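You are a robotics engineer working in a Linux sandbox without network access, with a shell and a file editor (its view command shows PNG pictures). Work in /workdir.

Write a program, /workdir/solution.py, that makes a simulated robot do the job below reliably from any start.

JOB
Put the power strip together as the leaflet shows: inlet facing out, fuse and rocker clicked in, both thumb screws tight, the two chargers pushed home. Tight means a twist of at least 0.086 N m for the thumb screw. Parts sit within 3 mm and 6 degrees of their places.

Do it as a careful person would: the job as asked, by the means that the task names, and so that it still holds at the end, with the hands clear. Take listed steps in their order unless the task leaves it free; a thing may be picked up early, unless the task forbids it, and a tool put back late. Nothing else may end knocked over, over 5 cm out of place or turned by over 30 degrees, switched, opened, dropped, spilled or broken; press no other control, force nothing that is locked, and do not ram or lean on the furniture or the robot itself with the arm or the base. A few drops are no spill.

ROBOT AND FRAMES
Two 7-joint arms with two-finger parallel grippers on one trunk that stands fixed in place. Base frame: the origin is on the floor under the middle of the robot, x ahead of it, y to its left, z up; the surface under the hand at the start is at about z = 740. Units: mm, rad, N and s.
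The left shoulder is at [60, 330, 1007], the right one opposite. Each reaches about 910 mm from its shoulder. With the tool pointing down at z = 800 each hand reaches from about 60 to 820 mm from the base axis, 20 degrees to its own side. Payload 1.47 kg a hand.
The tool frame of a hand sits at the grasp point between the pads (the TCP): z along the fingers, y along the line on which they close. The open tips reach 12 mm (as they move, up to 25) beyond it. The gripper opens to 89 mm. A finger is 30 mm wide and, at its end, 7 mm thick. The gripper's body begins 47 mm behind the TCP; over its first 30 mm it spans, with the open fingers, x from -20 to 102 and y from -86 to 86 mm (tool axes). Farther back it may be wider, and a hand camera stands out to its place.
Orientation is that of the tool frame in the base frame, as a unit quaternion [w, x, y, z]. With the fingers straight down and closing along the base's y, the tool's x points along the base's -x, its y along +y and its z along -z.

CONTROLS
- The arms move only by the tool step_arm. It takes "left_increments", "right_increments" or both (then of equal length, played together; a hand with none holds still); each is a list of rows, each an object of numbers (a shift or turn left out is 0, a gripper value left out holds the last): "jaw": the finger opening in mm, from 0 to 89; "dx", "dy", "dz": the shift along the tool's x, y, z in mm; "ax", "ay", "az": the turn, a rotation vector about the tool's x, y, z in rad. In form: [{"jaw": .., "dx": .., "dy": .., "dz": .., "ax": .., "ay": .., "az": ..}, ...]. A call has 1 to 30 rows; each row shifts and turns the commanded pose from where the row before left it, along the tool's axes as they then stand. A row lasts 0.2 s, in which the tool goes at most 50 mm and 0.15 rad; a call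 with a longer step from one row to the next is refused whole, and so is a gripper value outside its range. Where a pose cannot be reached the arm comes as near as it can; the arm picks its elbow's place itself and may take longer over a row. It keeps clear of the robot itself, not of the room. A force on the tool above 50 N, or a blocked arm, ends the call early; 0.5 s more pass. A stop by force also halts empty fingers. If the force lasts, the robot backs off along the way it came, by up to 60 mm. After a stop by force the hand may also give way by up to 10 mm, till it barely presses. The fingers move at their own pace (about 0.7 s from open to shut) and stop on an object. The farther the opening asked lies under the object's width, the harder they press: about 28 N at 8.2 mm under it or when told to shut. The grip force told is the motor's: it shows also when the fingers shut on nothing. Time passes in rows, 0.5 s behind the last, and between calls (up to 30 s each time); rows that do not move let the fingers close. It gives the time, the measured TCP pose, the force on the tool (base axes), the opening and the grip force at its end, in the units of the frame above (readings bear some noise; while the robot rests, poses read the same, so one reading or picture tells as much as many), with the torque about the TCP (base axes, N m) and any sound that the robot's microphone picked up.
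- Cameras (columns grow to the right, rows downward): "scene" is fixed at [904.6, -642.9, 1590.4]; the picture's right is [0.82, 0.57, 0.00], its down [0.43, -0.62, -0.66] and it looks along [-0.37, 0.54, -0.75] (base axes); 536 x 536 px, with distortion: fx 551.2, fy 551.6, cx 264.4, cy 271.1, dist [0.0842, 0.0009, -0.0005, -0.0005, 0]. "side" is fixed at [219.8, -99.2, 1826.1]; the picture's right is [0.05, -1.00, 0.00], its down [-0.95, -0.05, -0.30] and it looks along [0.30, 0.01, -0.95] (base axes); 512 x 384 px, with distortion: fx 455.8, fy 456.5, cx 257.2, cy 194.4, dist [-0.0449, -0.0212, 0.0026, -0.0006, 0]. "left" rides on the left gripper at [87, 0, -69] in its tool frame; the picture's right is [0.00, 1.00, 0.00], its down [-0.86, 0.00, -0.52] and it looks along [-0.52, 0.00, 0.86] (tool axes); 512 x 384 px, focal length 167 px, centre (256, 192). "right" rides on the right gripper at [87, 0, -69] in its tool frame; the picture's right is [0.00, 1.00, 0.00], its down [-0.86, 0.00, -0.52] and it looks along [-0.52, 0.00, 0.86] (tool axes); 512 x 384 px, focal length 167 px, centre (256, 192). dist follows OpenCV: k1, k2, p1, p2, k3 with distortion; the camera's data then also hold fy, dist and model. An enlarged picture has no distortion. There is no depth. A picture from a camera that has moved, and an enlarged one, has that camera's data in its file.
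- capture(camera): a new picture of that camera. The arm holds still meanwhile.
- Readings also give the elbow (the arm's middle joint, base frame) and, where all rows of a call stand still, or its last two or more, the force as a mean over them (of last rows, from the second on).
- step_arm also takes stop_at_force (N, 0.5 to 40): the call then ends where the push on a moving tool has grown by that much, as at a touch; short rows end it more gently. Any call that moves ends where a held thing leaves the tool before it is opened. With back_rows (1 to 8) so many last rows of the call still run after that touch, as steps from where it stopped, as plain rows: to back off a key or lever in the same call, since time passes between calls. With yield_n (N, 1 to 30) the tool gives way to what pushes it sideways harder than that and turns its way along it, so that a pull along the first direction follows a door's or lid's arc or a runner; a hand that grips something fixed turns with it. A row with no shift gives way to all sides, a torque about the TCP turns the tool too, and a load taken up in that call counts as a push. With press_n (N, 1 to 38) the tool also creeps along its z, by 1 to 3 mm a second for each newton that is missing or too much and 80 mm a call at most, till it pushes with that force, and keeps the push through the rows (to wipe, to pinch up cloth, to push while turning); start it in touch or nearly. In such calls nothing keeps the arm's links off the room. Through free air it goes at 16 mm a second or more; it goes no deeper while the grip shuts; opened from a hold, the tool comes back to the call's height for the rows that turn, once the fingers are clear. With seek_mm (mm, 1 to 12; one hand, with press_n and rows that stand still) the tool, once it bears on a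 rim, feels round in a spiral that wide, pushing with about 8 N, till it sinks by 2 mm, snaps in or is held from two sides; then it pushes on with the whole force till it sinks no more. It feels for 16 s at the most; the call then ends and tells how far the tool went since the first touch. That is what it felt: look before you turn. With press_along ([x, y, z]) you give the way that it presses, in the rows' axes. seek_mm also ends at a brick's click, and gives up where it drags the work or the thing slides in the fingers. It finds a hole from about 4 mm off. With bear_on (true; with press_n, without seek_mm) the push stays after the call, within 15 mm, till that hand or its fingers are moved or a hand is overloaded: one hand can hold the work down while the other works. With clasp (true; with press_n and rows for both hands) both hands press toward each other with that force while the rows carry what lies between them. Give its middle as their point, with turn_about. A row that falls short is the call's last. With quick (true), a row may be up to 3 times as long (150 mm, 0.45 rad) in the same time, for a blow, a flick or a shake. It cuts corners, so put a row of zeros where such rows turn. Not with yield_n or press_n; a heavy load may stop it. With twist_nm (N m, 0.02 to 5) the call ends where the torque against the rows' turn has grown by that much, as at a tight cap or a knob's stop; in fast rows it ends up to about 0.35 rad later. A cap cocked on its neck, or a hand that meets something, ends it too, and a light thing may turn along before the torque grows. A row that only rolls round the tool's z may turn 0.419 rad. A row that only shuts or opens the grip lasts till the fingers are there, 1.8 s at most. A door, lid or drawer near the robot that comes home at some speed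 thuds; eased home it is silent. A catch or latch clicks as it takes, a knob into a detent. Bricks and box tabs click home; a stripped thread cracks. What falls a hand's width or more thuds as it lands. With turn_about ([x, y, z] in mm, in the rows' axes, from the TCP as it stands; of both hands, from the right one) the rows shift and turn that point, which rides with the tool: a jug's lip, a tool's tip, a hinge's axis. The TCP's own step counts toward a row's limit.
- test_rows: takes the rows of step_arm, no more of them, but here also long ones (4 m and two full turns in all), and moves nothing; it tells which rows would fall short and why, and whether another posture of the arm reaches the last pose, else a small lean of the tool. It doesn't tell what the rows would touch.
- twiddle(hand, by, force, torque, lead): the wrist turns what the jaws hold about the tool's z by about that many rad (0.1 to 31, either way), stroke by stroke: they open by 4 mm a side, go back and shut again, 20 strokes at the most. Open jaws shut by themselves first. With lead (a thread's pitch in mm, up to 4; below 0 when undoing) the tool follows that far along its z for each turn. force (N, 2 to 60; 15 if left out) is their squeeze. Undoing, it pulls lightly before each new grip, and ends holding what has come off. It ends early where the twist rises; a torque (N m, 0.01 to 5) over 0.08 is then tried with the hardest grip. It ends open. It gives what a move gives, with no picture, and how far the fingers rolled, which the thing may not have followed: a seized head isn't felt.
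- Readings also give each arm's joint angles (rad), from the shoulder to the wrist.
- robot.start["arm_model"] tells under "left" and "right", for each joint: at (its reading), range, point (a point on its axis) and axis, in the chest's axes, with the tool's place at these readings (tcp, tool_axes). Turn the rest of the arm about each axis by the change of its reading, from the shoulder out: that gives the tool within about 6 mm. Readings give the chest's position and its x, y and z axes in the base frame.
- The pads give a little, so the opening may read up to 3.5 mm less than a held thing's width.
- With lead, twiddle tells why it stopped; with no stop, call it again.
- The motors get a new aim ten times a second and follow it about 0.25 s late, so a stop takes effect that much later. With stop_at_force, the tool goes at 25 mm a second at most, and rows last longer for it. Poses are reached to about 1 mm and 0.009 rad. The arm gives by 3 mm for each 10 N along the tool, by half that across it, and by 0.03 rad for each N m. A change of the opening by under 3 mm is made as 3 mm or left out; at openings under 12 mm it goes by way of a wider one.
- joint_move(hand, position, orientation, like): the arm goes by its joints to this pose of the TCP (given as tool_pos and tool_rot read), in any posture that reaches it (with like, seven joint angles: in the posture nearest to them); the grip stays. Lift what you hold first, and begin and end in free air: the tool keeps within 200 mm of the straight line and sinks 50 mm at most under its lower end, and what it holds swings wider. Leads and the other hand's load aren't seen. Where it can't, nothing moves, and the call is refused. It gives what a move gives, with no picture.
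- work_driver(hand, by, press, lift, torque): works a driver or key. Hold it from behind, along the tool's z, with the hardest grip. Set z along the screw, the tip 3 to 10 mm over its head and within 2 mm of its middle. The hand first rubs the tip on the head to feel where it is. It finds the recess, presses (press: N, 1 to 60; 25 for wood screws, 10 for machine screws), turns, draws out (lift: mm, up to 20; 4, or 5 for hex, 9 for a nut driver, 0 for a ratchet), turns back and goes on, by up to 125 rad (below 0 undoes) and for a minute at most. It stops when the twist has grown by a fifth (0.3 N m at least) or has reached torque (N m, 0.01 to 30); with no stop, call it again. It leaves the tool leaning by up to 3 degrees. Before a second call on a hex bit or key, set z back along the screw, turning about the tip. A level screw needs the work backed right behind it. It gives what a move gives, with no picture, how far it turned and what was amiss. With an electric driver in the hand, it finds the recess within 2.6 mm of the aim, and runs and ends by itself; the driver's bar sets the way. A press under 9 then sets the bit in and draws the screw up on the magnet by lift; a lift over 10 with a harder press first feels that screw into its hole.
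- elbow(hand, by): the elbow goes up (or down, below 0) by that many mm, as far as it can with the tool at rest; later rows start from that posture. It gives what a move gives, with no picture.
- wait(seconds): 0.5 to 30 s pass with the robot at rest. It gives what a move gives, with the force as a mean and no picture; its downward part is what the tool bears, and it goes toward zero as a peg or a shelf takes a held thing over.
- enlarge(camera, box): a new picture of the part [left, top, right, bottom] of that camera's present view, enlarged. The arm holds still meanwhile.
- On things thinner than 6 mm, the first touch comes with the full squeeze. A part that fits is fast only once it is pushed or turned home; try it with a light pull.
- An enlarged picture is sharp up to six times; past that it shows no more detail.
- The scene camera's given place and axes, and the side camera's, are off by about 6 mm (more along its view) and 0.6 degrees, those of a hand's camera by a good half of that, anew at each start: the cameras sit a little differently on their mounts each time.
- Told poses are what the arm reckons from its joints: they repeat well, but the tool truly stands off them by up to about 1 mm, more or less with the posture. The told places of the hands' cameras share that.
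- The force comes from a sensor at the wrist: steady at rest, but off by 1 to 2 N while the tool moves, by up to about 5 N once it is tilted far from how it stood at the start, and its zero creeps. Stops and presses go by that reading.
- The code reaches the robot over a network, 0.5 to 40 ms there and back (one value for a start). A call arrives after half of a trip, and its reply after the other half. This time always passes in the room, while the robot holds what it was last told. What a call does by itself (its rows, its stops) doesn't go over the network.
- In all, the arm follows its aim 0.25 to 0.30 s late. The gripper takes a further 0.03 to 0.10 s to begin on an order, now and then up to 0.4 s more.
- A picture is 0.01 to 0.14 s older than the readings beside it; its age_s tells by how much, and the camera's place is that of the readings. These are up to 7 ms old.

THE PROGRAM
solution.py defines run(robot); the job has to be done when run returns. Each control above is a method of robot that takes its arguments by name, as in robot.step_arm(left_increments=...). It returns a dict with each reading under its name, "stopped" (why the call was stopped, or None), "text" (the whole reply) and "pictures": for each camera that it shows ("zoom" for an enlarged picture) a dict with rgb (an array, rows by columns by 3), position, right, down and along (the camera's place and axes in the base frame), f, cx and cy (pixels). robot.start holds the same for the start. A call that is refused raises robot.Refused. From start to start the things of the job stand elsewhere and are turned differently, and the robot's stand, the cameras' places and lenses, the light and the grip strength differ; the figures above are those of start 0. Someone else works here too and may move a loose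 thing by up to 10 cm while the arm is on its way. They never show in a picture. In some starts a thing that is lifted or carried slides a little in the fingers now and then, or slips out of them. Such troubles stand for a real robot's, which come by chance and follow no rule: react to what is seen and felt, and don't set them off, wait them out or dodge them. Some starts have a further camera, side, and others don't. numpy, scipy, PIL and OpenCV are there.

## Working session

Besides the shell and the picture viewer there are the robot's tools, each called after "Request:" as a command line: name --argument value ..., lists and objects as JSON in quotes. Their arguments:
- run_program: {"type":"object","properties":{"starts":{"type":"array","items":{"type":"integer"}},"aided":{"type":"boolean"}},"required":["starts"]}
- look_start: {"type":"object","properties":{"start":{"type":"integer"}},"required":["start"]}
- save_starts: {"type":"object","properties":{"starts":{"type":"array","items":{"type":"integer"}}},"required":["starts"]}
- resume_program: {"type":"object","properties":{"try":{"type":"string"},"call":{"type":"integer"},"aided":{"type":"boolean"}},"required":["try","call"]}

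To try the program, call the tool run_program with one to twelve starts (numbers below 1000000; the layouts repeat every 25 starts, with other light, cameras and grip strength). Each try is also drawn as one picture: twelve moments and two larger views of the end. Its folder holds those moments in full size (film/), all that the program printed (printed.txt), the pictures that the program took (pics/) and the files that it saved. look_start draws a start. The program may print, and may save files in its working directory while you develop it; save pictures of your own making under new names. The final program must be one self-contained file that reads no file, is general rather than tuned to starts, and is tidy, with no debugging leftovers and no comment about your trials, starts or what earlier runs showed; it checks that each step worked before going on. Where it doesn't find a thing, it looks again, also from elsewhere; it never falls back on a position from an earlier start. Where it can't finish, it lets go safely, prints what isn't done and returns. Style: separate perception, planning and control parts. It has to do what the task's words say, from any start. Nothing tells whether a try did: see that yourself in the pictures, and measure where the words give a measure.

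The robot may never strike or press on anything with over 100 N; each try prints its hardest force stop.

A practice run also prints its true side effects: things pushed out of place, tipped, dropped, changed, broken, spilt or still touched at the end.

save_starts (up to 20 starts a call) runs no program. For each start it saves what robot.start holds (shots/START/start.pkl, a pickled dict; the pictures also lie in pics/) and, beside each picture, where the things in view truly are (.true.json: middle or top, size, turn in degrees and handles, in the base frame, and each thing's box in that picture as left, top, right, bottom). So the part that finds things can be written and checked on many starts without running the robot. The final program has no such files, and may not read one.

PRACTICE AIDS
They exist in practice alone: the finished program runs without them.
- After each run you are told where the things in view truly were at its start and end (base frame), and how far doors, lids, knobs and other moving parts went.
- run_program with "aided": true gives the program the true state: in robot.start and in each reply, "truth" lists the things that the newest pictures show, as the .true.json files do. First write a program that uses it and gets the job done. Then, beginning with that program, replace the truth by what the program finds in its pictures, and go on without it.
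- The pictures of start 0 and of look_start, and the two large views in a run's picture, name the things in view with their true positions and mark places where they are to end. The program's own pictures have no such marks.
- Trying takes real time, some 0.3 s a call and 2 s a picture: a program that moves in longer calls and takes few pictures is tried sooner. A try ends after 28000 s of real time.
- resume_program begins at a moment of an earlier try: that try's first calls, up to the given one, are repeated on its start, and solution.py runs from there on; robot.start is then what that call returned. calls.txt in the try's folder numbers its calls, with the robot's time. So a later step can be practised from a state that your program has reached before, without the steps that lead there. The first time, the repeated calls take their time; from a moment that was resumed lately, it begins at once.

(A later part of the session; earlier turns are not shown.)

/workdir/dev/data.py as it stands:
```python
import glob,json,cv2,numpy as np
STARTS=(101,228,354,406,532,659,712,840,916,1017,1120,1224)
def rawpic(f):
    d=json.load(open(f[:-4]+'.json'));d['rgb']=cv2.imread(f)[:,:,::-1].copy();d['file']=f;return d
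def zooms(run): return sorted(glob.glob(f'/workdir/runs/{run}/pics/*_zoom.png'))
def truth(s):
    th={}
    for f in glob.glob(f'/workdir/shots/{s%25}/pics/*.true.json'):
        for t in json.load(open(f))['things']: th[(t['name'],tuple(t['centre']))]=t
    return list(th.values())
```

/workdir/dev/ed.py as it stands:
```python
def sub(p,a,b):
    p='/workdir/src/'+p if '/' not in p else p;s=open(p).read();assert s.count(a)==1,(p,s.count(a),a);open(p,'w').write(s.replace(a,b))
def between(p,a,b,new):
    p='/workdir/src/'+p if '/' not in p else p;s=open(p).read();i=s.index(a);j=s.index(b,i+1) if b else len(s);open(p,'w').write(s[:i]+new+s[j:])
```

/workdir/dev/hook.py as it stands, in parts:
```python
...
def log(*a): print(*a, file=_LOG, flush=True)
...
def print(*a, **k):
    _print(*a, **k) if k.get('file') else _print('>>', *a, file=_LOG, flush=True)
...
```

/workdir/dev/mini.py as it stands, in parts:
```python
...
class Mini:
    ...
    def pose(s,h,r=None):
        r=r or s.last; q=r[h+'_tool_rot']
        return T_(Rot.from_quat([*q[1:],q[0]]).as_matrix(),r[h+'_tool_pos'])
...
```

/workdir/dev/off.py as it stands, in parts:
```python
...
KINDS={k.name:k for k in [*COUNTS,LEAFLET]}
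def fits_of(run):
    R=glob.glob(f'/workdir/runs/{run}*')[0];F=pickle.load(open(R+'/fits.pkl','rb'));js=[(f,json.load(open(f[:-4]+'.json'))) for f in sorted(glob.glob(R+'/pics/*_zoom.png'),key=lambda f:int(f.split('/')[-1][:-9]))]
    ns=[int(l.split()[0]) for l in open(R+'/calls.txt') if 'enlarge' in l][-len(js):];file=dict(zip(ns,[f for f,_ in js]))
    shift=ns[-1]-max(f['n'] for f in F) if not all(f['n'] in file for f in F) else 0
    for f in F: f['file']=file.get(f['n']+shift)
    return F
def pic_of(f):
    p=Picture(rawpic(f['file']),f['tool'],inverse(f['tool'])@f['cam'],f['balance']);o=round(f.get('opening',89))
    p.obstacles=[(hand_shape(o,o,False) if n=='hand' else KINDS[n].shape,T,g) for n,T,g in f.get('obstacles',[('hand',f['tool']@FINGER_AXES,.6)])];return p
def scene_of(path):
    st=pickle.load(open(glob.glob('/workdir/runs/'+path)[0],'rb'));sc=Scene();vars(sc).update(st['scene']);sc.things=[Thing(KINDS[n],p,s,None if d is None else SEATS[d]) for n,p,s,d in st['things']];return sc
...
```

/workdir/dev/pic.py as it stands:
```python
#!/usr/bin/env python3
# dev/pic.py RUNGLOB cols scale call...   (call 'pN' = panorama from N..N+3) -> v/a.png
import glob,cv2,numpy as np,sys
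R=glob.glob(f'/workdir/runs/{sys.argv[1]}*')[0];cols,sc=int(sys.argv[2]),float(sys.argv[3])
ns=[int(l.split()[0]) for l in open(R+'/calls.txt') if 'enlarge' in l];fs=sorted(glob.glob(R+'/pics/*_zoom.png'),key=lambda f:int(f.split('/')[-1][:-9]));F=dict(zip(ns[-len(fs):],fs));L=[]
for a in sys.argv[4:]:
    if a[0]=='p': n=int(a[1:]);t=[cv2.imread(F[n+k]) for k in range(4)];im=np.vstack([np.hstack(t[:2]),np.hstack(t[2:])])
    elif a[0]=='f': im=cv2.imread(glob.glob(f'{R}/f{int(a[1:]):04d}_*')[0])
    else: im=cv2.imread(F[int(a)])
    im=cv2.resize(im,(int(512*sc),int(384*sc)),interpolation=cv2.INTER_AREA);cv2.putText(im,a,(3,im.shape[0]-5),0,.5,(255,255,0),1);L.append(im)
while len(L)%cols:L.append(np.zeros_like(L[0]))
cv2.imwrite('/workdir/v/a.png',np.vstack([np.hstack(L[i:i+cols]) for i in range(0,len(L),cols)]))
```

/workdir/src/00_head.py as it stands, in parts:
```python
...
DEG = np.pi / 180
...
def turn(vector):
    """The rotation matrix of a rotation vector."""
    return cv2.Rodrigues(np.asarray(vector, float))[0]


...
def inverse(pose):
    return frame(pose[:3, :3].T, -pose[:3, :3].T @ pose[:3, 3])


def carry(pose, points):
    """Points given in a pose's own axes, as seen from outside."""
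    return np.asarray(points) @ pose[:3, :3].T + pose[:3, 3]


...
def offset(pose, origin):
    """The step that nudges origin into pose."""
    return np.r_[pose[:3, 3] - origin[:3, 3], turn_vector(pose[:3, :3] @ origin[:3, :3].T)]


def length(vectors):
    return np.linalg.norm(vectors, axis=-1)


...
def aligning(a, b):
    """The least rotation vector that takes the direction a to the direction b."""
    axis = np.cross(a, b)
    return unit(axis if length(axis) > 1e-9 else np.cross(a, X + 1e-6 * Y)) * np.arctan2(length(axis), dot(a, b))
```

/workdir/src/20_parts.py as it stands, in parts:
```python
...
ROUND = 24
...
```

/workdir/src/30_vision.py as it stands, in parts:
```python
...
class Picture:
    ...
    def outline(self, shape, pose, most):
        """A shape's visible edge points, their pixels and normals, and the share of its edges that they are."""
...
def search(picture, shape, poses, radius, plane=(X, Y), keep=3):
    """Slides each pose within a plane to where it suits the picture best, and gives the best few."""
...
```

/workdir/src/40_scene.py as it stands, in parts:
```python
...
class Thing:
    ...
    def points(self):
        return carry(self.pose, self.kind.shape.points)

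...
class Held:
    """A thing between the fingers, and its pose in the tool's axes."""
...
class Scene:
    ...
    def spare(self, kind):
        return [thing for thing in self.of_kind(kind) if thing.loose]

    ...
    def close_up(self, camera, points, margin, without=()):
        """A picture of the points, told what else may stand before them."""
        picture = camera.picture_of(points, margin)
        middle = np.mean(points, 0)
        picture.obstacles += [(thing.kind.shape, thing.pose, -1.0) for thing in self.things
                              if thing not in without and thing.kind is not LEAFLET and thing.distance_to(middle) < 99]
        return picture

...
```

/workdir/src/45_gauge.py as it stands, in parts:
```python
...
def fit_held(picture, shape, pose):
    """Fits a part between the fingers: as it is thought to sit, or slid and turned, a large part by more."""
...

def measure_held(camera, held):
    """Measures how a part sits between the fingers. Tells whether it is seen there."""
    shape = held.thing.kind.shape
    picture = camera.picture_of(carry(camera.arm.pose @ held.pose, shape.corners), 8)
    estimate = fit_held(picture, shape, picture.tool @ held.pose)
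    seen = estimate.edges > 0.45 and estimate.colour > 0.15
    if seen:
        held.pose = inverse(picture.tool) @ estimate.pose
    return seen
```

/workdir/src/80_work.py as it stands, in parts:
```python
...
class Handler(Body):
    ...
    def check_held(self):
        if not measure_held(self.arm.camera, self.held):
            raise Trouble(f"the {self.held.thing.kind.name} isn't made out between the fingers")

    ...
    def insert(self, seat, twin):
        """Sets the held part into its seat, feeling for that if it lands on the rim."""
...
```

View /workdir/v/b.png

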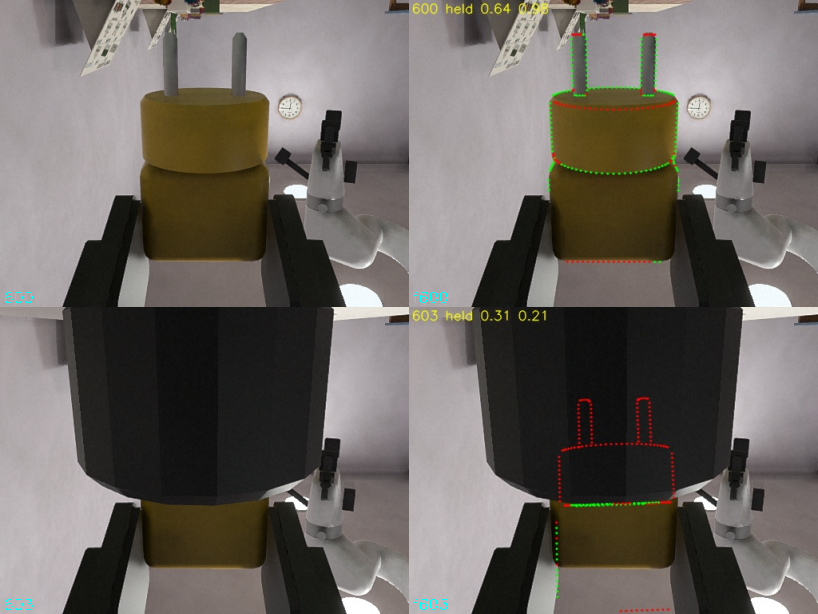

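View /workdir/v/a.png

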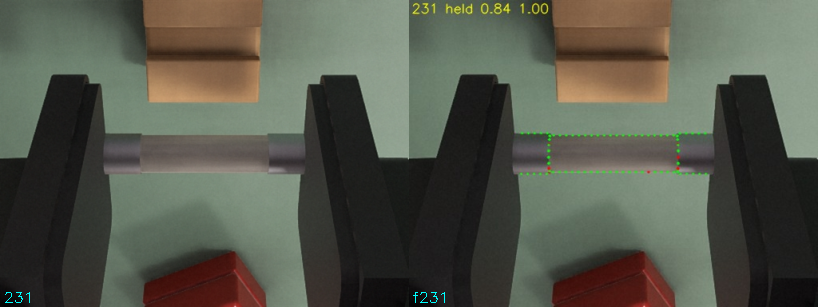

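```bash
cd /workdir && cat > /tmp/e.py <<'E'
import sys; sys.path.insert(0,'dev')
from ed import *
between('45_gauge.py','def measure_held(',None,'''def measure_held(scene, camera, held):
    """Measures how a part sits between the fingers. Tells whether it is there, as far as it can show at all."""
    kind = held.thing.kind
    picture = scene.close_up(camera, carry(camera.arm.pose @ held.pose, kind.shape.corners), 8, [held.thing])
    estimate = fit_held(picture, kind.shape, picture.tool @ held.pose)
    hidden = picture.outline(kind.shape, picture.tool @ held.pose, 200)[3] < 0.35
    seen = estimate.edges > (0.8 if hidden else 0.45) and estimate.colour > 0.15
    if seen:
        before, held.pose = held.pose, inverse(picture.tool) @ estimate.pose
        if kind.symmetry == ROUND:
            held.pose[:3, :3] = turn(aligning(before[:3, 2], held.pose[:3, 2])) @ before[:3, :3]
    return seen or hidden
''')
sub('80_work.py','measure_held(self.arm.camera, self.held)','measure_held(self.scene, self.arm.camera, self.held)')
E
python3 /tmp/e.py; grep -n "measure_held" -r dev exp | cut -c1-220; cat dev/hook.py | cut -c1-260; cat dev/off.py | cut -c1-260
```

```text
# ---------------------------------------------------------------- dev hooks (never in the final file)
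import pickle, time, base64, zlib, traceback, sys
np.set_printoptions(precision=2, suppress=True, linewidth=200)
_LOG = open('log.txt', 'w'); _N = dict(call=0, pic=0, fit=0); _FITS = []
def log(*a): print(*a, file=_LOG, flush=True)
_print = print
def print(*a, **k):
    _print(*a, **k) if k.get('file') else _print('>>', *a, file=_LOG, flush=True)
_TR = {}
def _truth(r):
    T = r.get('truth') or []
    for t in (T.get('things', []) if isinstance(T, dict) else T):
        try:
            v = np.array([*(t.get('centre') or t.get('top')), t.get('yaw') or 0, t.get('tilt') or 0], float); old = _TR.setdefault(t['name'], [])
            if all(np.abs(v - o)[:3].max() > 0.9 or np.abs(v - o)[3:].max() > 4 for o in old):
                old.append(v)
                if 0 in _N or 'FIRST' in globals(): log('  TRUE', t['name'], v)
        except Exception as e:
            if 'err' not in _TR: _TR['err'] = 1; log('truth?', e, t)
class Spy:
    def __init__(s, r): s.r = r; s.start = r.start; s.Refused = r.Refused; s.last = r.start
    def __getattr__(s, name):
        f = getattr(s.r, name)
        def g(**k):
            try: r = f(**k)
            except s.Refused as e: log('  REFUSED', name, e); raise
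            _N['call'] += 1
            if name == 'enlarge':
                _N['pic'] += 1; r['pictures']['zoom']['n'] = _N['call']; _truth(r); return r
            h = k.get('hand') or ('left' if 'left_increments' in k else 'right'); s.last = r
            rows = k.get(h + '_increments', []); opt = {a: (np.round(b, 2).tolist()) for a, b in k.items() if 'increments' not in a and a not in ('hand', 'position', 'orientation', 'like')}
            extra = [l for l in r['text'].split('\n') if l and not l.startswith(('left_', 'right_', 'time_s', 'chest')) and 'joints allow' not in l and 'stops so far' not in l]
            extra = [l.split('; the commanded')[0].replace('the force on the tool changed by as much as was asked', 'force') for l in extra]
            log(f"  #{_N['call']} t{r['time_s']:.1f} {name[:4]} {h[0]} n{len(rows)} j{rows[0].get('jaw','') if rows else ''}", opt or '', np.array(r[h + '_tool_pos']), 'F', np.array(r[h + '_contact_force']), 'w', r[h + '_grip_width'], r[h + '_finger_force'],
                ('dq %.2f' % np.abs(np.array(k['like']) - r[h + '_joint angles']).max()) if 'like' in k else '', *extra)
            return r
        return g
_pf = Camera.picture_from
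def _picture_from(s, raw):
    p = _pf(s, raw); p.n = raw.get('n'); p.hand = s.arm.hand; return p
Camera.picture_from = _picture_from
KINDS = {k.name: k for k in [*COUNTS, LEAFLET]}; _SH = {id(k.shape): k.name for k in KINDS.values()}
def _overlay(p, shape, T, lab):
    im = p.rgb[:, :, ::-1].copy(); P, uv, n, _ = p.outline(shape, T, 900)
    for u, nn in zip(uv, n): cv2.circle(im, tuple(np.round(u * 8).astype(int)), 7, (0, 255, 0) if p.edge_support(u[None], nn[None], 1.6) > .5 else (0, 0, 255), -1, cv2.LINE_AA, 3)
    cv2.putText(im, lab, (3, 16), 0, .55, (0, 255, 255), 1, cv2.LINE_AA); return im
def _note(who, p, shape, start, e, more=''):
    d = offset(e.pose, start); name = _SH.get(id(shape), '?')
    if 'held' in who: d = np.kron(np.eye(2), p.tool[:3, :3]).T @ d
    log(f'  fit#{p.n} {who} {name} e{e.edges:.2f} c{e.colour:.2f} seen{e.seen:.2f} d', d[:3], d[3:] / DEG, 'at', e.pose[:3, 3], more)
    cv2.imwrite(f'f{p.n:04d}_{who}.jpg', _overlay(p, shape, e.pose, f'{p.n} {who} {e.edges:.2f} {e.colour:.2f}'), [1, 92])
    _FITS.append(dict(n=p.n, who=who, kind=name, start=start, pose=e.pose, tool=p.tool, cam=p.pose, balance=p.balance, hand=p.hand, edges=e.edges, colour=e.colour, opening=_W.arm.opening,
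                      obstacles=[(_SH.get(id(a), 'hand'), b, c) for a, b, c in p.obstacles]))
_bf = best_fit; _pl = plainest
def best_fit(p, shape, poses, *a, **k):
    e = _bf(p, shape, poses, *a, **k); who = sys._getframe(1).f_code.co_name; e.src = (p, shape, poses[0])
    if who == 'locate_seat': _note('locate', p, shape, poses[0], e)
    if who == 'follow': _note('tight', p, shape, poses[0], e)
    return e
def plainest(m, *es):
    e = _pl(m, *es); who = sys._getframe(1).f_code.co_name
    if who != 'refit': _note(who.replace('fit_held', 'held').replace('fit_in_seat', 'inspect'), *es[0].src, e, '/'.join(f'{a.edges:.2f}' for a in es))
    return e
_rf = Scene.refit
def _refit(s, p, kind, pose):
    e = _rf(s, p, kind, pose); who = sys._getframe(2).f_code.co_name
    if who != '_id2': _note('rescan' if who == 'scan' else 'follow', p, kind.shape, pose, e)
    return e
Scene.refit = _refit
_pt = plan_transfer
def plan_transfer(room, thing, *a, **k):
    t = time.time(); p = _pt(room, thing, *a, **k); ln = lambda T: round(np.arccos(np.clip(-T[2, 2], -1, 1)) / DEG)
    log(f' plan {thing.kind.name}', thing.position, f'{time.time()-t:.1f}s', p and (p.hand, 'w', float(p.grip.width), 'lean', ln(p.source.part @ p.grip.tool), ln(p.target.part @ p.grip.tool), 'cost', round(float(p.cost), 2), p.final, inverse(p.grip.tool)[:3, 3
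    if not p: save_state(_W, f'plan{_N["call"]}')
    return p
def save_state(w, tag):
    st = dict(things=[(t.kind.name, t.pose, t.score, t.seat and SEATS.index(t.seat)) for t in w.scene.things], scene={k: v for k, v in vars(w.scene).items() if k not in ('things', 'last_places')}, tag=tag, hand=w.arm.hand, call=_N['call'],
              arms={h: (a.aim, {k: v for k, v in vars(a.camera).items() if k not in ('robot', 'arm')}) for h, a in w.arms.items()})
    pickle.dump(st, open(f'state_{tag}.pkl', 'wb')); log(f'== state {tag} call {_N["call"]} cpu {time.process_time():.0f}')
def load_state(w, blob):
    st = pickle.loads(zlib.decompress(base64.b64decode(blob))); vars(w.scene).update(st['scene']); w.arm = w.arms[st['hand']]; _N['call'] = st['call']
    w.scene.things = [Thing(KINDS[n], p, s, None if d is None else SEATS[d]) for n, p, s, d in st['things']]
    global FIRST; FIRST = st.get('tag')
    for h, (aim, cam) in st['arms'].items(): w.arms[h].aim = aim; vars(w.arms[h].camera).update(cam)
_wi = Assembler.__init__
def _init(s, r):
    global _W
    _W = s; _wi(s, r)
Assembler.__init__ = _init
_do = Assembler.fill
def _do2(s, seat):
    i = [a is seat for a in SEATS].index(True); k = _N[i] = _N.get(i, -1) + 1; save_state(s, f'{i}' + 'abcdefghijklmnopqrstuvwxyz'[k % 26] * (k > 0)); log('STEP', i, seat.kind.name)
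    if i == 0 and not k:
        for h, a in s.arms.items(): log('mount', h, offset(a.camera.in_tool, CAMERA_IN_TOOL) / [1, 1, 1, DEG, DEG, DEG], np.sqrt(np.diag(a.camera.doubt)) / [1, 1, 1, DEG, DEG, DEG])
        log('table', s.scene.table_low, s.scene.table_high, [(t.kind.name[:6], *t.position.round().astype(int).tolist(), round(float(t.score), 2)) for t in s.scene.things])
    return _do(s, seat)
Assembler.fill = _do2
_ho = Handler.height_over
def _ho2(s, part):
    h = _ho(s, part)
    if sys._getframe(1).f_code.co_name == 'insert' and _N.get('h') != h: log('  high', round(h, 2))
    _N['h'] = h; return h
Handler.height_over = _ho2
_is = inspect_seat
def inspect_seat(*a):
    m = _is(*a); log('  misfit', m and np.array([m.along, m.across, m.high, m.angle / DEG])); return m
_id = Scene.identify
def _id2(s, cam, pic, kind, blob):
    e = _id(s, cam, pic, kind, blob); log(f'  ident#{_N["call"]} {kind.name} e{e.edges:.2f} c{e.colour:.2f} seen{e.seen:.2f} s{e.score:.2f}', e.pose[:3, 3].round(), e.pose[2, :3]); return e
Scene.identify = _id2
_st = Scene.study
def _st2(s, P, t):
    p0, t0 = t.pose, time.process_time(); _st(s, P, t)
    for p in P: _note('study', p, t.kind.shape, p0, replace(fit(p, t.kind.shape, t.pose, Estimate(t.pose, covariance_of(.1, .1))), pose=t.pose))
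    log(f'  STUDIED {t.kind.name} s{t.score:.2f} kept {t in s.things}', t.position, round(heading(t.pose[:3, 0]) / DEG), round(np.arccos(np.clip(t.pose[2, 2], -1, 1)) / DEG), f'{time.process_time() - t0:.0f}s')
Scene.study = _st2
_fg = Scene.forget
def _fg2(s, t): log('  FORGET', t.kind.name, t.position.round(), sys._getframe(2).f_code.co_name); _fg(s, t)
Scene.forget = _fg2
_pr = Arm.press
def _pr2(s, *a):
    _pr(s, *a); log('  pressed', round(s.force[2]), 'high', round((s.pose - sys._getframe(1).f_locals['tool'])[2, 3], 1))
Arm.press = _pr2
_tv = Body.travel
def _tv2(s, tool, like=None):
    q0 = s.arm.joints
    try: return _tv(s, tool, like)
    except Trouble as e:
        if 'free way' in str(e):
            log('  NOWAY', s.arm.hand, tool[:3, 3], tool[:3, 2], 'posture', s.room().posture(s.arm.hand, tool, like)[0], sys._getframe(2).f_code.co_name); save_state(s, f'way{_N["call"]}')
            pickle.dump((s.arm.hand, q0, tool, like, s.load(), s.held and s.held.thing.position), open(f'way{_N["call"]}.pkl', 'wb'))
        raise
Body.travel = _tv2
_run = run
def main(robot): _run(robot)
def run(robot):
    try: main(Spy(robot))
    except Exception: log(traceback.format_exc()); _print(traceback.format_exc()[-300:])
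    pickle.dump(_FITS, open('fits.pkl', 'wb')); save_state(_W, 'end')
# offline helpers: loads src/*, fake robot over the survey mosaics
import glob,pickle,time,sys,os
for _f in sorted(glob.glob('/workdir/src/*.py')): exec(compile(open(_f).read(),_f,'exec'))
exec(open('/workdir/dev/data.py').read())
from types import SimpleNamespace as NS
np.set_printoptions(precision=2,suppress=True,linewidth=200);cv2.setNumThreads(1)
def mosaic(fs):
    r=[rawpic(f) for f in fs];d=dict(r[0]);im=np.zeros((1518,2024,3),'u1')
    for t in r:
        x,y=round(d['cx']-t['cx']),round(d['cy']-t['cy']);im[y:y+384,x:x+512]=t['rgb']
    d['rgb']=im;return d
def tool_of(raw): return frame(Rotation.from_matrix(np.array([raw["right"], raw["down"], raw["along"]]).T).as_matrix(),raw['position'])@inverse(CAMERA_IN_TOOL)
class Fake:
    def __init__(s,start):
        s.z=zooms(f'006_start{start}');s.cams={h:Camera(s,NS(hand=h,opening=88.8,pose=None)) for h in HANDS};s.n=0
    def calibrate(s):
        out=[]
        for h,i,w in(('right',68,33),('left',103,102)):
            c=s.cams[h];raw=rawpic(s.z[w]);c.arm.pose=tool_of(raw);c.learn_colours(c.picture_from(raw))
            raw=rawpic(s.z[i]);c.arm.pose=tool_of(raw);out.append(c.learn_place(c.picture_from(raw)))
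        return out
    def at(s,k):
        i=17*k+(k>3);s.m=mosaic(s.z[i:i+16]);c=s.cams['right' if k<4 else 'left'];c.arm.pose=tool_of(s.m);return c
    def enlarge(s,camera,box):
        s.n+=1;m=s.m;z=512/(box[2]-box[0]);d=dict(m,f=m['f']*z/6,cx=(256-box[0])*z,cy=(192-box[1])*z);k=6/z
        im=cv2.GaussianBlur(m['rgb'],(0,0),.35*k) if k>1.5 else m['rgb']
        d['rgb']=cv2.warpAffine(im,np.array([[k,0,m['cx']-.5-k*(d['cx']-.5)],[0,k,m['cy']-.5-k*(d['cy']-.5)]]),(512,384),flags=cv2.INTER_LINEAR|cv2.WARP_INVERSE_MAP,borderValue=(128,64,128))
        return {'pictures':{'zoom':d}}
def overlay(p,items,sc=1):
    im=cv2.resize(p.rgb[:,:,::-1],None,fx=sc,fy=sc,interpolation=cv2.INTER_CUBIC if sc>1 else cv2.INTER_AREA)
    for sh,T,*lab in items:
        P,uv,n,_=p.outline(sh,T,900)
        for u,nn in zip(uv,n): cv2.circle(im,tuple(np.round(((u+.5)*sc-.5)*8).astype(int)),6,(0,255,0) if p.edge_support(u[None],nn[None],1.6)>.5 else (0,0,255),-1,cv2.LINE_AA,3)
        if lab and len(uv): cv2.putText(im,lab[0],tuple(np.int32(np.clip(uv.min(0)*sc,12,999))),0,.45,(0,255,255),1,cv2.LINE_AA)
    return im
def tile(ims,cols,name='/workdir/v/a.png'):
    ims=list(ims)
    while len(ims)%cols: ims.append(np.zeros_like(ims[0]))
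    cv2.imwrite(name,np.vstack([np.hstack(ims[i:i+cols]) for i in range(0,len(ims),cols)]))
KIND_OF={'copper earth bar':BAR,'brass contact rail':RAIL,'mains inlet':INLET,'switch block':SWITCH,'socket cup':CUP,'strip cover':COVER,'cartridge fuse':FUSE,'red rocker':ROCKER,'thumb screw':SCREW,'green charger':GREEN_CHARGER,'yellow charger':YELLOW_CHARGER
KINDS={k.name:k for k in [*COUNTS,LEAFLET]}
def fits_of(run):
    R=glob.glob(f'/workdir/runs/{run}*')[0];F=pickle.load(open(R+'/fits.pkl','rb'));js=[(f,json.load(open(f[:-4]+'.json'))) for f in sorted(glob.glob(R+'/pics/*_zoom.png'),key=lambda f:int(f.split('/')[-1][:-9]))]
    ns=[int(l.split()[0]) for l in open(R+'/calls.txt') if 'enlarge' in l][-len(js):];file=dict(zip(ns,[f for f,_ in js]))
    shift=ns[-1]-max(f['n'] for f in F) if not all(f['n'] in file for f in F) else 0
    for f in F: f['file']=file.get(f['n']+shift)
    return F
def pic_of(f):
    p=Picture(rawpic(f['file']),f['tool'],inverse(f['tool'])@f['cam'],f['balance']);o=round(f.get('opening',89))
    p.obstacles=[(hand_shape(o,o,False) if n=='hand' else KINDS[n].shape,T,g) for n,T,g in f.get('obstacles',[('hand',f['tool']@FINGER_AXES,.6)])];return p
def scene_of(path):
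    st=pickle.load(open(glob.glob('/workdir/runs/'+path)[0],'rb'));sc=Scene();vars(sc).update(st['scene']);sc.things=[Thing(KINDS[n],p,s,None if d is None else SEATS[d]) for n,p,s,d in st['things']];return sc
def plan_view(sc,name='/workdir/v/a.png',extra=()):
    im=np.full((760,1300,3),60,'u1');px=lambda P:np.int32(np.c_[620-P[:,1],960-P[:,0]])
    col=dict(wood=(90,150,190),white=(230,230,230),copper=(40,90,220),yellow=(0,210,230),blue=(255,90,0),black=(0,0,0),grey=(150,140,140),red=(0,0,255),green=(0,200,0))
    for t in sorted(sc.things,key=lambda t:t.loose):
        for u in px(t.points): cv2.circle(im,tuple(map(int,u)),1,col[t.kind.colour],-1)
    for P in extra:
        for u in px(P): cv2.circle(im,tuple(map(int,u)),1,(255,0,255),-1)
    a,b=px(np.array([sc.table_low,sc.table_high]));cv2.rectangle(im,tuple(map(int,a)),tuple(map(int,b)),(0,255,0),1)
    if name: cv2.imwrite(name,im)
    return im
```

```bash
cd /workdir && cat > dev/t_held2.py <<'E'
exec(open('/workdir/dev/off.py').read())
for run,state,ns in (('029*1522','15',(596,600,603)),('029*1511','13',(569,630,646,648,668)),('029*1513','3',(231,)),('024*1447','15',(661,))):
    sc=scene_of(f'{run}/state_{state}.pkl')
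    for f in fits_of(run):
        if f['who']=='held' and f['n'] in ns:
            p=pic_of(f);kind=KINDS[f['kind']];th=sc.spare(kind)[0];held=Held(th,inverse(p.tool)@f['start']);b=held.pose.copy()
            cam=NS(picture_of=lambda *a:p,arm=NS(pose=p.tool))
            print(run,f['n'],measure_held(sc,cam,held),offset(held.pose,b)/[1,1,1,DEG,DEG,DEG],round(p.outline(kind.shape,f['start'],200)[3],2))
E
OMP_NUM_THREADS=1 python3 dev/t_held2.py; sed -n 590,640p runs/029_start1513/log.txt | grep -v "^  #.*join" | cut -c1-170
```

```text
029*1522 596 True [ 0.83  0.2   0.01 -0.2   1.52  0.33] 0.91
029*1522 600 True [-0.03 -0.03  0.11  0.01  0.03 -0.01] 0.9
029*1522 603 True [0. 0. 0. 0. 0. 0.] 0.12
029*1511 569 False [0. 0. 0. 0. 0. 0.] 0.36
029*1511 630 True [0. 0. 0. 0. 0. 0.] 0.34
029*1511 646 True [0. 0. 0. 0. 0. 0.] 0.34
029*1511 648 True [0. 0. 0. 0. 0. 0.] 0.26
029*1511 668 True [0. 0. 0. 0. 0. 0.] 0.32
029*1513 231 True [ 0.31 -0.01 -0.11  0.11 -0.    0.  ] 0.82
024*1447 661 True [-0.47  0.04  0.32 -0.23  0.33  0.32] 0.38
  #492 t660.2 step r n2 j72.0  [730.8 -84.5 817.6] F [-0.3 -0.1  0.3] w 72.4 0.2 
  #493 t661.0 step r n1 j  [730.8 -84.5 817.6] F [-0.3 -0.2  0.2] w 72.4 0.0 
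  #494 t663.5 step r n10 j {'stop_at_force': 5} [730.8 -84.4 767.2] F [-0.3  0.1  0.4] w 72.4 0.1 
  #495 t665.2 step r n4 j0.0  [731.  -84.4 767.6] F [-0.6  0.   0.7] w 58.0 27.6 
  #496 t666.6 step r n4 j  [730.8 -84.4 797.4] F [-0.6 -0.3 -0.3] w 55.4 1.7 
  TRUE strip cover [730. -85. 757. -88.   0.]
  fit#497 held cover e0.88 c0.90 seen0.64 d [-0.44 -0.82 28.93] [-0.28  0.25 -1.81] at [729.69 -84.78 757.17] 0.22/0.39/0.88
>> cover: the part slipped from the fingers
  FORGET cover [731. -85. 757.] assemble
  #499 t668.7 step r n4 j  [731.4 -84.6 808.1] F [0.1 0.2 0.4] w 0.0 22.7  stopped in row 3 (right hand): the held thing left the tool
  #500 t670.3 step r n5 j  [731.4 -84.6 852.6] F [ 0.   0.1 -0.2] w 0.0 22.8 
  #501 t672.5 step r n5 j89.0  [731.5 -84.6 853. ] F [0.  0.  0.1] w 88.9 0.1 
  TRUE strip cover [731. -85. 756. -88.   0.]
  ident#507 cover e0.96 c0.99 seen1.00 s0.96 [730. -85. 756.] [ 0. -0.  1.]
  ident#508 green charger e0.78 c1.00 seen0.38 s0.78 [488. 126. 758.] [ 0.98 -0.   -0.17]
  fit#510 study cover e0.92 c1.00 seen0.91 d [0.14 0.23 0.02] [ 0.01 -0.   -0.02] at [730.6  -85.02 756.5 ] 
  fit#512 study cover e0.91 c0.84 seen1.00 d [0.14 0.23 0.02] [ 0.01 -0.   -0.02] at [730.6  -85.02 756.5 ] 
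  fit#514 study cover e0.94 c0.99 seen0.91 d [0.14 0.23 0.02] [ 0.01 -0.   -0.02] at [730.6  -85.02 756.5 ] 
  STUDIED cover s0.88 kept True [730.6  -85.02 756.5 ] -88 0 28s
== state 10b call 514 cpu 239
STEP 10 cover
  fit#515 locate base e0.69 c0.74 seen0.16 d [0.27 0.11 0.1 ] [ 0.01 -0.01 -0.33] at [634.14 -30.49 747.1 ] 
  fit#516 inspect switch block e0.91 c0.68 seen0.29 d [ 0.44 -0.09  0.02] [-0.02  0.    0.28] at [634.8   45.42 772.13] 0.91/0.91/0.91
  misfit [0.09 0.44 0.03 0.29]
  fit#517 locate base e0.53 c0.84 seen0.12 d [-0.12  0.39  0.05] [-0.02  0.01 -0.07] at [634.02 -30.09 747.05] 
  fit#518 inspect inlet e0.00 c0.00 seen0.00 d [0. 0. 0.] [0. 0. 0.] at [634.62 114.41 765.51] 0.00/0.00/0.00
  misfit None
  fit#522 locate base e0.58 c0.71 seen0.41 d [ 0.35 -0.96  0.48] [0.06 0.   0.13] at [634.37 -31.05 747.48] 
  fit#523 inspect inlet e0.61 c0.92 seen1.00 d [ 0.1  -0.56  0.01] [ 0.   -0.03 -0.58] at [634.73 112.87 766.13] 0.61/0.61/0.67
  misfit [0.56 0.1  0.01 0.58]
  fit#524 locate base e0.62 c0.70 seen0.33 d [-0.4  -0.51  0.43] [-0.01  0.02 -0.17] at [633.97 -31.56 747.43] 
  fit#525 inspect socket cup e0.76 c0.89 seen0.68 d [ 0.17 -0.57  0.06] [-0.11  0.02 -0.06] at [634.29  -2.12 771.48] 0.76/0.75/0.77
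  misfit [0.57 0.17 0.1  0.13]
  fit#526 locate base e0.51 c0.65 seen0.23 d [0.01 2.49 0.62] [ 0.01  0.06 -0.08] at [633.97 -29.07 747.62] 
  fit#527 inspect socket cup e0.92 c1.00 seen0.25 d [ 1.62 -0.3   1.76] [0.01 0.04 0.05] at [635.52 -45.37 773.38] 0.45/0.92/0.92
  misfit None
  fit#529 locate base e0.53 c0.40 seen0.29 d [ 3.12 -2.32 -0.08] [ 0.   -0.01 -0.22] at [637.09 -31.38 746.92] 
  fit#530 inspect socket cup e0.85 c0.98 seen0.94 d [-2.28 -0.65  0.94] [-1.09  0.26  0.6 ] at [634.65 -48.03 771.86] 0.32/0.77/0.85
  misfit [ 0.67 -2.27  1.34  1.27]
  fit#531 locate base e0.50 c0.56 seen0.22 d [-1.31 -0.26  0.27] [-0.03 -0.01  0.06] at [635.78 -31.64 747.27] 
  fit#532 inspect socket cup e0.87 c0.96 seen0.78 d [-1.03  0.02  0.12] [-0.12  0.06  1.22] at [634.18 -93.61 771.41] 0.87/0.89/0.90
  misfit [-0.01 -1.03  0.16  1.23]
```

```bash
cd /workdir && cat > /tmp/s.py <<'E'
exec(open('/workdir/dev/off.py').read())
import collections,re
A=collections.defaultdict(list)
for f in glob.glob('runs/02[4589]_*/log.txt'):
    L=[];step=None
    for l in open(f):
        if l.startswith('STEP'): step=l.split()[2]
        m=re.search(r'locate (\w+) e([\d.]+) c([\d.]+) seen([\d.]+).* at \[(.*?)\]',l)
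        if m: L.append((m.group(1),step,*[float(m.group(i)) for i in (2,3,4)],*map(float,m.group(5).split())))
    med=np.median([a[5:7] for a in L],0)
    for a in L: A[a[0],a[1]].append((*a[2:5],length(a[5:7]-med)))
for k in A:
    a=np.array(A[k]);print(k,len(a),'e',np.percentile(a[:,0],(0,5,50)).round(2),'seen',np.percentile(a[:,2],(0,5,50)).round(2),'err',np.percentile(a[:,3],(50,95,100)).round(1))
for g in('base','cover'):
    a=np.vstack([A[k] for k in A if k[0]==g])
    for lo in (.4,.5,.55,.6,.65,.7,.8):
        b=a[(a[:,0]>=lo)&(a[:,0]<lo+(.1 if lo in(.4,.7,.8) else .05))]
        if len(b): print(g,lo,len(b),np.percentile(b[:,3],(50,90,100)).round(1))
H=collections.defaultdict(list)
for run in ('029*1511','029*1522','029*1516','029*1515','024*1447'):
    for f in fits_of(run):
        if f['who']=='held':
            p=pic_of(f);k=KINDS[f['kind']];P=carry(f['start'],k.shape.points[::5]);H[k.name,round(f['opening'])].append(p.hidden(P,p.obstacles).mean())
for k in sorted(H): print(k,len(H[k]),np.round([min(H[k]),max(H[k])],2))
E
OMP_NUM_THREADS=1 python3 /tmp/s.py
```

```text
('base', 'earth') 84 e [0.7  0.76 0.81] seen [0.25 0.64 0.8 ] err [0.5 1.1 1.7]
('base', 'rail') 192 e [0.71 0.74 0.8 ] seen [0.58 0.61 0.78] err [0.6 1.2 1.6]
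('base', 'fuse') 561 e [0.62 0.72 0.77] seen [0.13 0.13 0.15] err [0.3 1.  2.1]
('base', 'switch') 86 e [0.57 0.69 0.75] seen [0.34 0.55 0.59] err [0.4 1.1 1.4]
('base', 'inlet') 87 e [0.62 0.64 0.72] seen [0.16 0.22 0.38] err [0.8 1.8 2.1]
('base', 'socket') 395 e [0.26 0.57 0.71] seen [0.12 0.18 0.3 ] err [0.7 3.2 4.5]
('base', 'cover') 40 e [0.37 0.49 0.62] seen [0.12 0.17 0.38] err [1.2 2.7 6. ]
('cover', 'rocker') 111 e [0.53 0.76 0.83] seen [0.31 0.45 0.46] err [0.9 1.8 3.1]
('cover', 'thumb') 456 e [0.57 0.72 0.85] seen [0.03 0.06 0.28] err [1.  2.  5.5]
('cover', 'green') 116 e [0.62 0.7  0.85] seen [0.16 0.31 0.49] err [0.7 1.7 2.4]
('cover', 'yellow') 113 e [0.68 0.77 0.87] seen [0.13 0.2  0.44] err [0.8 1.6 2. ]
base 0.4 1 [3.2 3.2 3.2]
base 0.5 13 [1.1 2.  2.2]
base 0.55 35 [1.  2.7 3.7]
base 0.6 57 [1.  2.4 3.4]
base 0.65 164 [0.7 2.4 4.5]
base 0.7 899 [0.5 1.1 4.2]
base 0.8 327 [0.5 1.  4.3]
cover 0.5 1 [3.1 3.1 3.1]
cover 0.55 4 [0.6 2.3 2.9]
cover 0.6 6 [1.2 3.7 5.5]
cover 0.65 18 [0.9 1.7 1.9]
cover 0.7 152 [0.8 1.6 2.5]
cover 0.8 432 [0.9 1.7 4.4]
('cover', 7) 3 [0.13 0.13]
('cover', 58) 15 [0.33 0.36]
('earth bar', 14) 18 [0.15 0.25]
('fuse', 32) 16 [0.15 0.15]
('green charger', 36) 18 [0.02 0.07]
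('inlet', 26) 15 [0.18 0.24]
('rail', 9) 31 [0.03 0.17]
('rocker', 18) 16 [0.27 0.43]
('socket cup', 42) 2 [0.05 0.13]
('socket cup', 44) 62 [0.11 0.13]
('switch block', 22) 15 [0.22 0.24]
('thumb screw', 4) 8 [0.63 0.73]
('thumb screw', 17) 18 [0.12 0.13]
('thumb screw', 18) 20 [0.07 0.09]
('thumb screw', 24) 2 [0.16 0.16]
('yellow charger', 36) 22 [0.02 0.07]
numpy/_core/fromnumeric.py:3860: RuntimeWarning: Mean of empty slice.
  return _methods._mean(a, axis=axis, dtype=dtype,
numpy/_core/_methods.py:144: RuntimeWarning: invalid value encountered in scalar divide
  ret = ret.dtype.type(ret / rcount)
```

```bash
cd /workdir && cat > /tmp/e.py <<'E'
import sys; sys.path.insert(0,'dev')
from ed import *
sub('45_gauge.py','''    estimate = fit_held(picture, kind.shape, picture.tool @ held.pose)
    hidden = picture.outline(kind.shape, picture.tool @ held.pose, 200)[3] < 0.35
''','''    estimate = fit_held(picture, kind.shape, picture.tool @ held.pose)
    hidden = picture.hidden(carry(picture.tool @ held.pose, kind.shape.points[::5]), picture.obstacles).mean() > 0.55
''')
E
python3 /tmp/e.py; OMP_NUM_THREADS=1 python3 dev/t_held2.py; cat > /tmp/s.py <<'E'
import glob,re,numpy as np
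for f in sorted(glob.glob('runs/02[4589]_*/log.txt')):
    L=[];step=None
    for l in open(f):
        if l.startswith('STEP'): step=l.split()[1]
        m=re.search(r'fit#(\d+) locate (\w+) e([\d.]+) c([\d.]+) seen([\d.]+).* at \[(.*?)\]',l)
        if m: L.append((m.group(1),step,*[float(m.group(i)) for i in (3,4,5)],*map(float,m.group(6).split())))
    if not L: continue
    med=np.median([a[5:7] for a in L],0)
    bad=[f"#{a[0]}s{a[1]}e{a[2]}:{(a[5:7]-med).round(1).tolist()}" for a in L if np.linalg.norm(a[5:7]-med)>2.4]
    if bad: print(f[5:18],' '.join(bad))
E
python3 /tmp/s.py
```

```text
029*1522 596 True [ 0.83  0.2   0.01 -0.2   1.52  0.33] 0.91
029*1522 600 True [-0.03 -0.03  0.11  0.01  0.03 -0.01] 0.9
029*1522 603 True [0. 0. 0. 0. 0. 0.] 0.12
029*1511 569 True [0. 0. 0. 0. 0. 0.] 0.36
029*1511 630 True [0. 0. 0. 0. 0. 0.] 0.34
029*1511 646 True [0. 0. 0. 0. 0. 0.] 0.34
029*1511 648 True [0. 0. 0. 0. 0. 0.] 0.26
029*1511 668 True [0. 0. 0. 0. 0. 0.] 0.32
029*1513 231 True [ 0.31 -0.01 -0.11  0.11 -0.    0.  ] 0.82
024*1447 661 True [-0.47  0.04  0.32 -0.23  0.33  0.32] 0.38
024_start1432 #409s7e0.73:[0.9, -4.1] #417s7e0.66:[1.4, -3.3] #452s9e0.72:[2.0, -1.7] #460s9e0.57:[1.7, -1.9] #712s12e0.76:[1.4, 2.2]
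024_start1435 #314s7e0.66:[-0.2, 2.5]
024_start1436 #1031s7e0.66:[-0.6, 3.3] #1152s7e0.67:[-0.4, -3.2] #1161s7e0.7:[0.2, -2.9] #1300s7e0.48:[0.9, 3.0] #1508s7e0.75:[-0.2, 3.4] #1517s7e0.69:[-0.6, 2.6] #1564s7e0.74:[0.1, -3.7]
024_start1438 #407s8e0.7:[-0.3, -2.8] #428s9e0.66:[-0.1, -4.5]
024_start1439 #333s8e0.71:[1.3, -3.9]
024_start1440 #424s8e0.63:[1.0, 3.2] #502s9e0.57:[1.3, -3.5] #540s10e0.56:[2.7, 0.4] #542s10e0.58:[2.6, 0.4] #602s10e0.37:[-2.1, -5.6]
024_start1444 #380s9e0.55:[-0.2, 3.1]
024_start1447 #394s8e0.63:[2.2, 2.5]
025_start1450 #386s8e0.73:[0.2, -3.8]
025_start1452 #305s7e0.7:[0.9, -2.8]
025_start1453 #322s7e0.7:[0.0, 2.4] #375s10e0.64:[-0.7, 2.6]
025_start1455 #331s8e0.63:[0.7, -3.0]
025_start1456 #361s8e0.74:[0.0, -3.2]
025_start1459 #327s6e0.68:[0.1, 2.9] #386s9e0.68:[0.7, -2.9]
025_start1462 #338s7e0.57:[0.4, -2.8]
025_start1465 #390s8e0.66:[0.9, -3.2]
025_start1466 #376s8e0.65:[0.8, -3.4]
028_start1483 #383s6e0.76:[-0.2, 3.0] #502s9e0.26:[-0.8, 3.3] #513s9e0.56:[-0.2, 2.7] #648s11e0.53:[-3.1, 0.1] #651s11e0.55:[-2.7, -0.8] #674s12e0.62:[-3.5, -4.2]
028_start1484 #351s6e0.7:[0.2, -3.2] #384s8e0.7:[-0.0, -3.3] #439s10e0.64:[0.6, -2.4]
028_start1486 #473s8e0.63:[0.2, -3.4]
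029_start1512 #448s8e0.7:[0.4, -3.4]
029_start1513 #458s8e0.71:[-0.6, -3.1] #533s10e0.39:[-2.5, 0.5]
029_start1516 #429s8e0.8:[0.9, -4.2] #501s11e0.88:[-0.0, -2.5] #504s11e0.9:[-0.8, -2.5] #594s13e0.91:[0.2, -4.8] #601s13e0.9:[-0.1, -4.5] #607s13e0.91:[-0.2, -3.7] #612s13e0.85:[0.1, -3.8] #616s13e0.86:[-0.0, -4.3] #620s13e0.83:[-1.2, -4.3]
029_start1517 #507s12e0.86:[-2.5, 1.3]
029_start1518 #462s8e0.73:[0.2, -2.8] #588s12e0.86:[0.1, 2.5] #633s13e0.89:[-1.4, 2.2]
029_start1519 #399s8e0.72:[0.3, -2.5]
```

```bash
cd /workdir && g(){ grep -n -B$3 -A$4 "fit#$2 locate" runs/$1/log.txt | cut -d- -f2- | cut -c1-150; echo; }; g 029_start1512 448 12 4;  g 029_start1516 429 3 4; g 029_start1516 594 3 34; dev/pic.py '029*1512' 2 1 f448 448; cp v/a.png v/b.png;  dev/pic.py '029*1516' 2 1 f429 f594 f601 f607
```

```text
  #439 t518.9 step r n3 j58.0  [ 584.6 -465.6  826.7] F [ 0.1 -0.1  0.2] w 58.1 0.0 
  #440 t519.6 step r n1 j  [ 584.8 -464.9  826.7] F [-0.1  0.   0.3] w 58.1 0.0 
  #441 t522.4 step r n11 j {'stop_at_force': 5} [ 584.3 -464.8  776.2] F [0.2 0.  0.2] w 58.1 0.0 
  #442 t524.1 step r n4 j0.0  [ 584.2 -464.9  776.1] F [-0.1  0.2  0.5] w 44.0 28.0 
  #443 t525.5 step r n4 j  [ 583.9 -464.8  805.6] F [-0.3 -0.1  0. ] w 44.0 27.9 
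  TRUE socket cup [ 585. -465.  787.  138.    0.]
  fit#444 held socket cup e0.68 c0.88 seen0.87 d [ 0.76  0.01 -0.16] [-0.05 -0.04  0.16] at [ 584.46 -465.23  787.16] 0.68/0.69/0.45
  #445 t526.7 join r n0 j  [ 583.6 -464.9  845.5] F [ 0.1 -0.4  0. ] w 44.0 28.2 dq 0.02
  #446 t529.5 join r n0 j  [ 635.  -243.2  850.2] F [ 0.1 -0.2  0.1] w 44.0 27.7 dq 0.02
  TRUE socket cup [ 635. -241.  832.  -90.    0.]
  fit#447 held socket cup e0.69 c0.93 seen0.87 d [0.06 0.04 0.18] [-0.12 -0.   -0.18] at [ 634.99 -242.4   831.63] 0.69/0.68/0.48
  TRUE socket cup [ 635. -242.  832.  -90.    0.]
0.14 -3.66  0.27] [-0.01 -0.05  0.06] at [ 635.19 -184.63  747.27] 
  #449 t531.3 step r n4 j {'stop_at_force': 5} [ 635.3 -247.3  831.4] F [ 0.1 -0.2  0.2] w 44.0 27.4 
  TRUE socket cup [ 635. -245.  813.  -90.    0.]
  fit#450 held socket cup e0.71 c0.92 seen0.87 d [-0.05  0.    0.04] [ 0.03 -0.03 -0.01] at [ 635.36 -246.56  812.49] 0.71/0.71/0.48
  #451 t538.1 step r n30 j {'stop_at_force': 3.5} [ 635.6 -247.5  795.9] F [-0.3  0.   1.4] w 44.0 28.1 

  #427 t589.5 join r n0 j  [585.7 -91.9 851. ] F [-0.1  0.1  0.2] w 43.9 28.1 dq 0.05
  TRUE socket cup [585. -91. 833. -90.   0.]
  fit#428 held socket cup e0.67 c0.83 seen0.87 d [-0.1   0.05  0.16] [-0.06 -0.   -0.06] at [585.93 -92.39 831.33] 0.67/0.67/0.47
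2.45  0.17] [-0.01 -0.03 -0.03] at [586.33 -32.8  747.17] 
  #430 t591.7 step r n4 j {'stop_at_force': 5} [585.7 -94.4 831.4] F [-0.1 -0.1  0. ] w 43.9 27.6 
  TRUE socket cup [585. -93. 814. -90.   0.]
  fit#431 held socket cup e0.72 c0.88 seen0.87 d [-0.07  0.04  0.06] [-0.09 -0.02 -0.07] at [585.49 -94.88 811.73] 0.72/0.71/0.49
  #432 t598.7 step r n30 j {'stop_at_force': 3.5} [585.5 -94.3 795.9] F [ 0.3 -0.3  0.2] w 43.9 27.3 

  #592 t1013.0 join r n0 j  [ 588.4 -192.9  847.1] F [-0.2 -0.6 -0.6] w 17.2 28.0 dq 0.02
  TRUE thumb screw [ 583. -174.  831.  -89.    1.]
  fit#593 held thumb screw e0.80 c0.77 seen0.72 d [ 0.3  -0.02 -0.23] [-0.01  0.12  0.25] at [ 583.68 -175.89  829.18] 0.80/0.80
3.83 -1.42] [-0.03 -0.   -0.35] at [585.66 -33.39 774.08] 
  #595 t1015.0 step r n5 j {'stop_at_force': 5} [ 589.3 -196.4  825.2] F [-0.1 -0.6 -0.3] w 17.2 28.1 
  TRUE thumb screw [ 584. -177.  809.  -89.    1.]
  fit#596 held thumb screw e0.77 c0.81 seen0.72 d [ 0.25  0.03 -0.17] [-0.01  0.1  -0.13] at [ 585.01 -179.52  807.65] 0.77/0.79
  #597 t1018.5 step r n13 j {'stop_at_force': 3.5} [ 589.3 -194.9  812.1] F [ 1.7  2.6 -0.6] w 17.2 28.0  stopped in row 13 (right hand): force
  high -1.17
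  #598 t1020.1 step r n2 j22.2  [ 589.4 -196.5  812. ] F [-0.4 -0.4 -0.4] w 22.1 0.0 
  #599 t1022.4 step r n5 j  [ 589.6 -195.6  857.3] F [-0.2 -0.3 -0.6] w 22.1 0.1 
  #600 t1024.4 step r n4 j89.0  [ 589.6 -195.4  857. ] F [-0.4 -0.4 -0.4] w 88.8 0.2 
  TRUE copper earth bar [584. -70. 762. -90.   0.]
  TRUE thumb screw [584.  96. 792. 168.   0.]
  TRUE thumb screw [ 584. -175.  796.  -89.    0.]
  fit#601 locate cover e0.90 c0.94 seen0.56 d [-0.3   0.32 -1.32] [ 0.03 -0.   -0.01] at [585.36 -33.08 774.18] 
  fit#602 inspect thumb screw e0.82 c1.00 seen1.00 d [0.5  0.04 4.63] [-0.01  0.03  0.01] at [ 584.98 -178.05  795.24] 0.56/0.82/0.83
  misfit [-0.04  0.5   4.63  0.03]
  #603 t1026.2 join r n0 j  [ 589.9 -195.5  948.3] F [-0.3 -0.5 -0.3] w 88.8 0.2 dq 0.01
  #604 t1028.4 join r n0 j  [ 546.6 -170.5  888.6] F [-0.6 -0.1 -0.4] w 88.8 0.1 dq 0.01
  #605 t1030.6 join r n0 j  [ 584.5 -178.5  958.7] F [-0.3 -0.1 -0.6] w 88.8 0.1 dq 0.02
  #606 t1031.6 join r n0 j  [ 584.9 -178.2  868.4] F [-0.3 -0.1 -0.5] w 88.8 0.1 dq 0.04
  fit#607 locate cover e0.91 c0.99 seen0.34 d [-0.14  0.79 -1.55] [ 0.16 -0.01 -0.07] at [585.23 -32.28 773.95] 
  fit#608 inspect thumb screw e0.89 c1.00 seen1.00 d [0.85 0.44 4.5 ] [0.   0.02 0.02] at [ 585.02 -176.89  794.54] 0.59/0.89/0.89
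  misfit [-0.44  0.85  4.5   0.02]
  #609 t1034.0 step r n4 j34.0  [ 584.9 -178.2  868.5] F [-0.2 -0.3 -0.4] w 34.0 0.0 
  #610 t1036.7 step r n10 j {'stop_at_force': 5} [ 584.8 -177.3  821.5] F [-0.2  0.  -0.5] w 33.7 0.1 
  #611 t1095.7 twid r n0 j {'by': 16, 'force': 15, 'torque': 0.12, 'lead': 0.7} [ 585.3 -177.   819.6] F [-0.3 -0.5 -0.7] w 27.7 0.0  fingers rolled: 
  TRUE mains inlet [585. 114. 765. -90.   0.]
  TRUE thumb screw [ 585. -175.  794.   74.    0.]
  fit#612 locate cover e0.85 c0.87 seen0.30 d [ 0.32 -0.25 -1.59] [ 0.1  -0.05  0.15] at [585.55 -32.45 773.91] 
  fit#613 inspect thumb screw e0.86 c1.00 seen0.93 d [0.34 0.46 2.33] [0.01 0.02 0.02] at [ 585.19 -177.02  792.48] 0.57/0.86/0.86
  misfit [-0.46  0.34  2.33  0.02]
  #614 t1097.1 step r n1 j {'stop_at_force': 5} [ 585.  -176.7  820.9] F [-0.1 -0.3 -0.6] w 27.7 0.0 
  #615 t1155.8 twid r n0 j {'by': 16, 'force': 15, 'torque': 0.12, 'lead': 0.7} [ 585.  -176.3  818.2] F [-0.4 -0.4 -0.3] w 27.7 0.1  fingers rolled: 
  TRUE brass contact rail [576. -70. 763. -90.   0.]
  TRUE socket cup [585.  -1. 771. -90.   0.]
  TRUE strip cover [585. -31. 775. -90.   0.]
```

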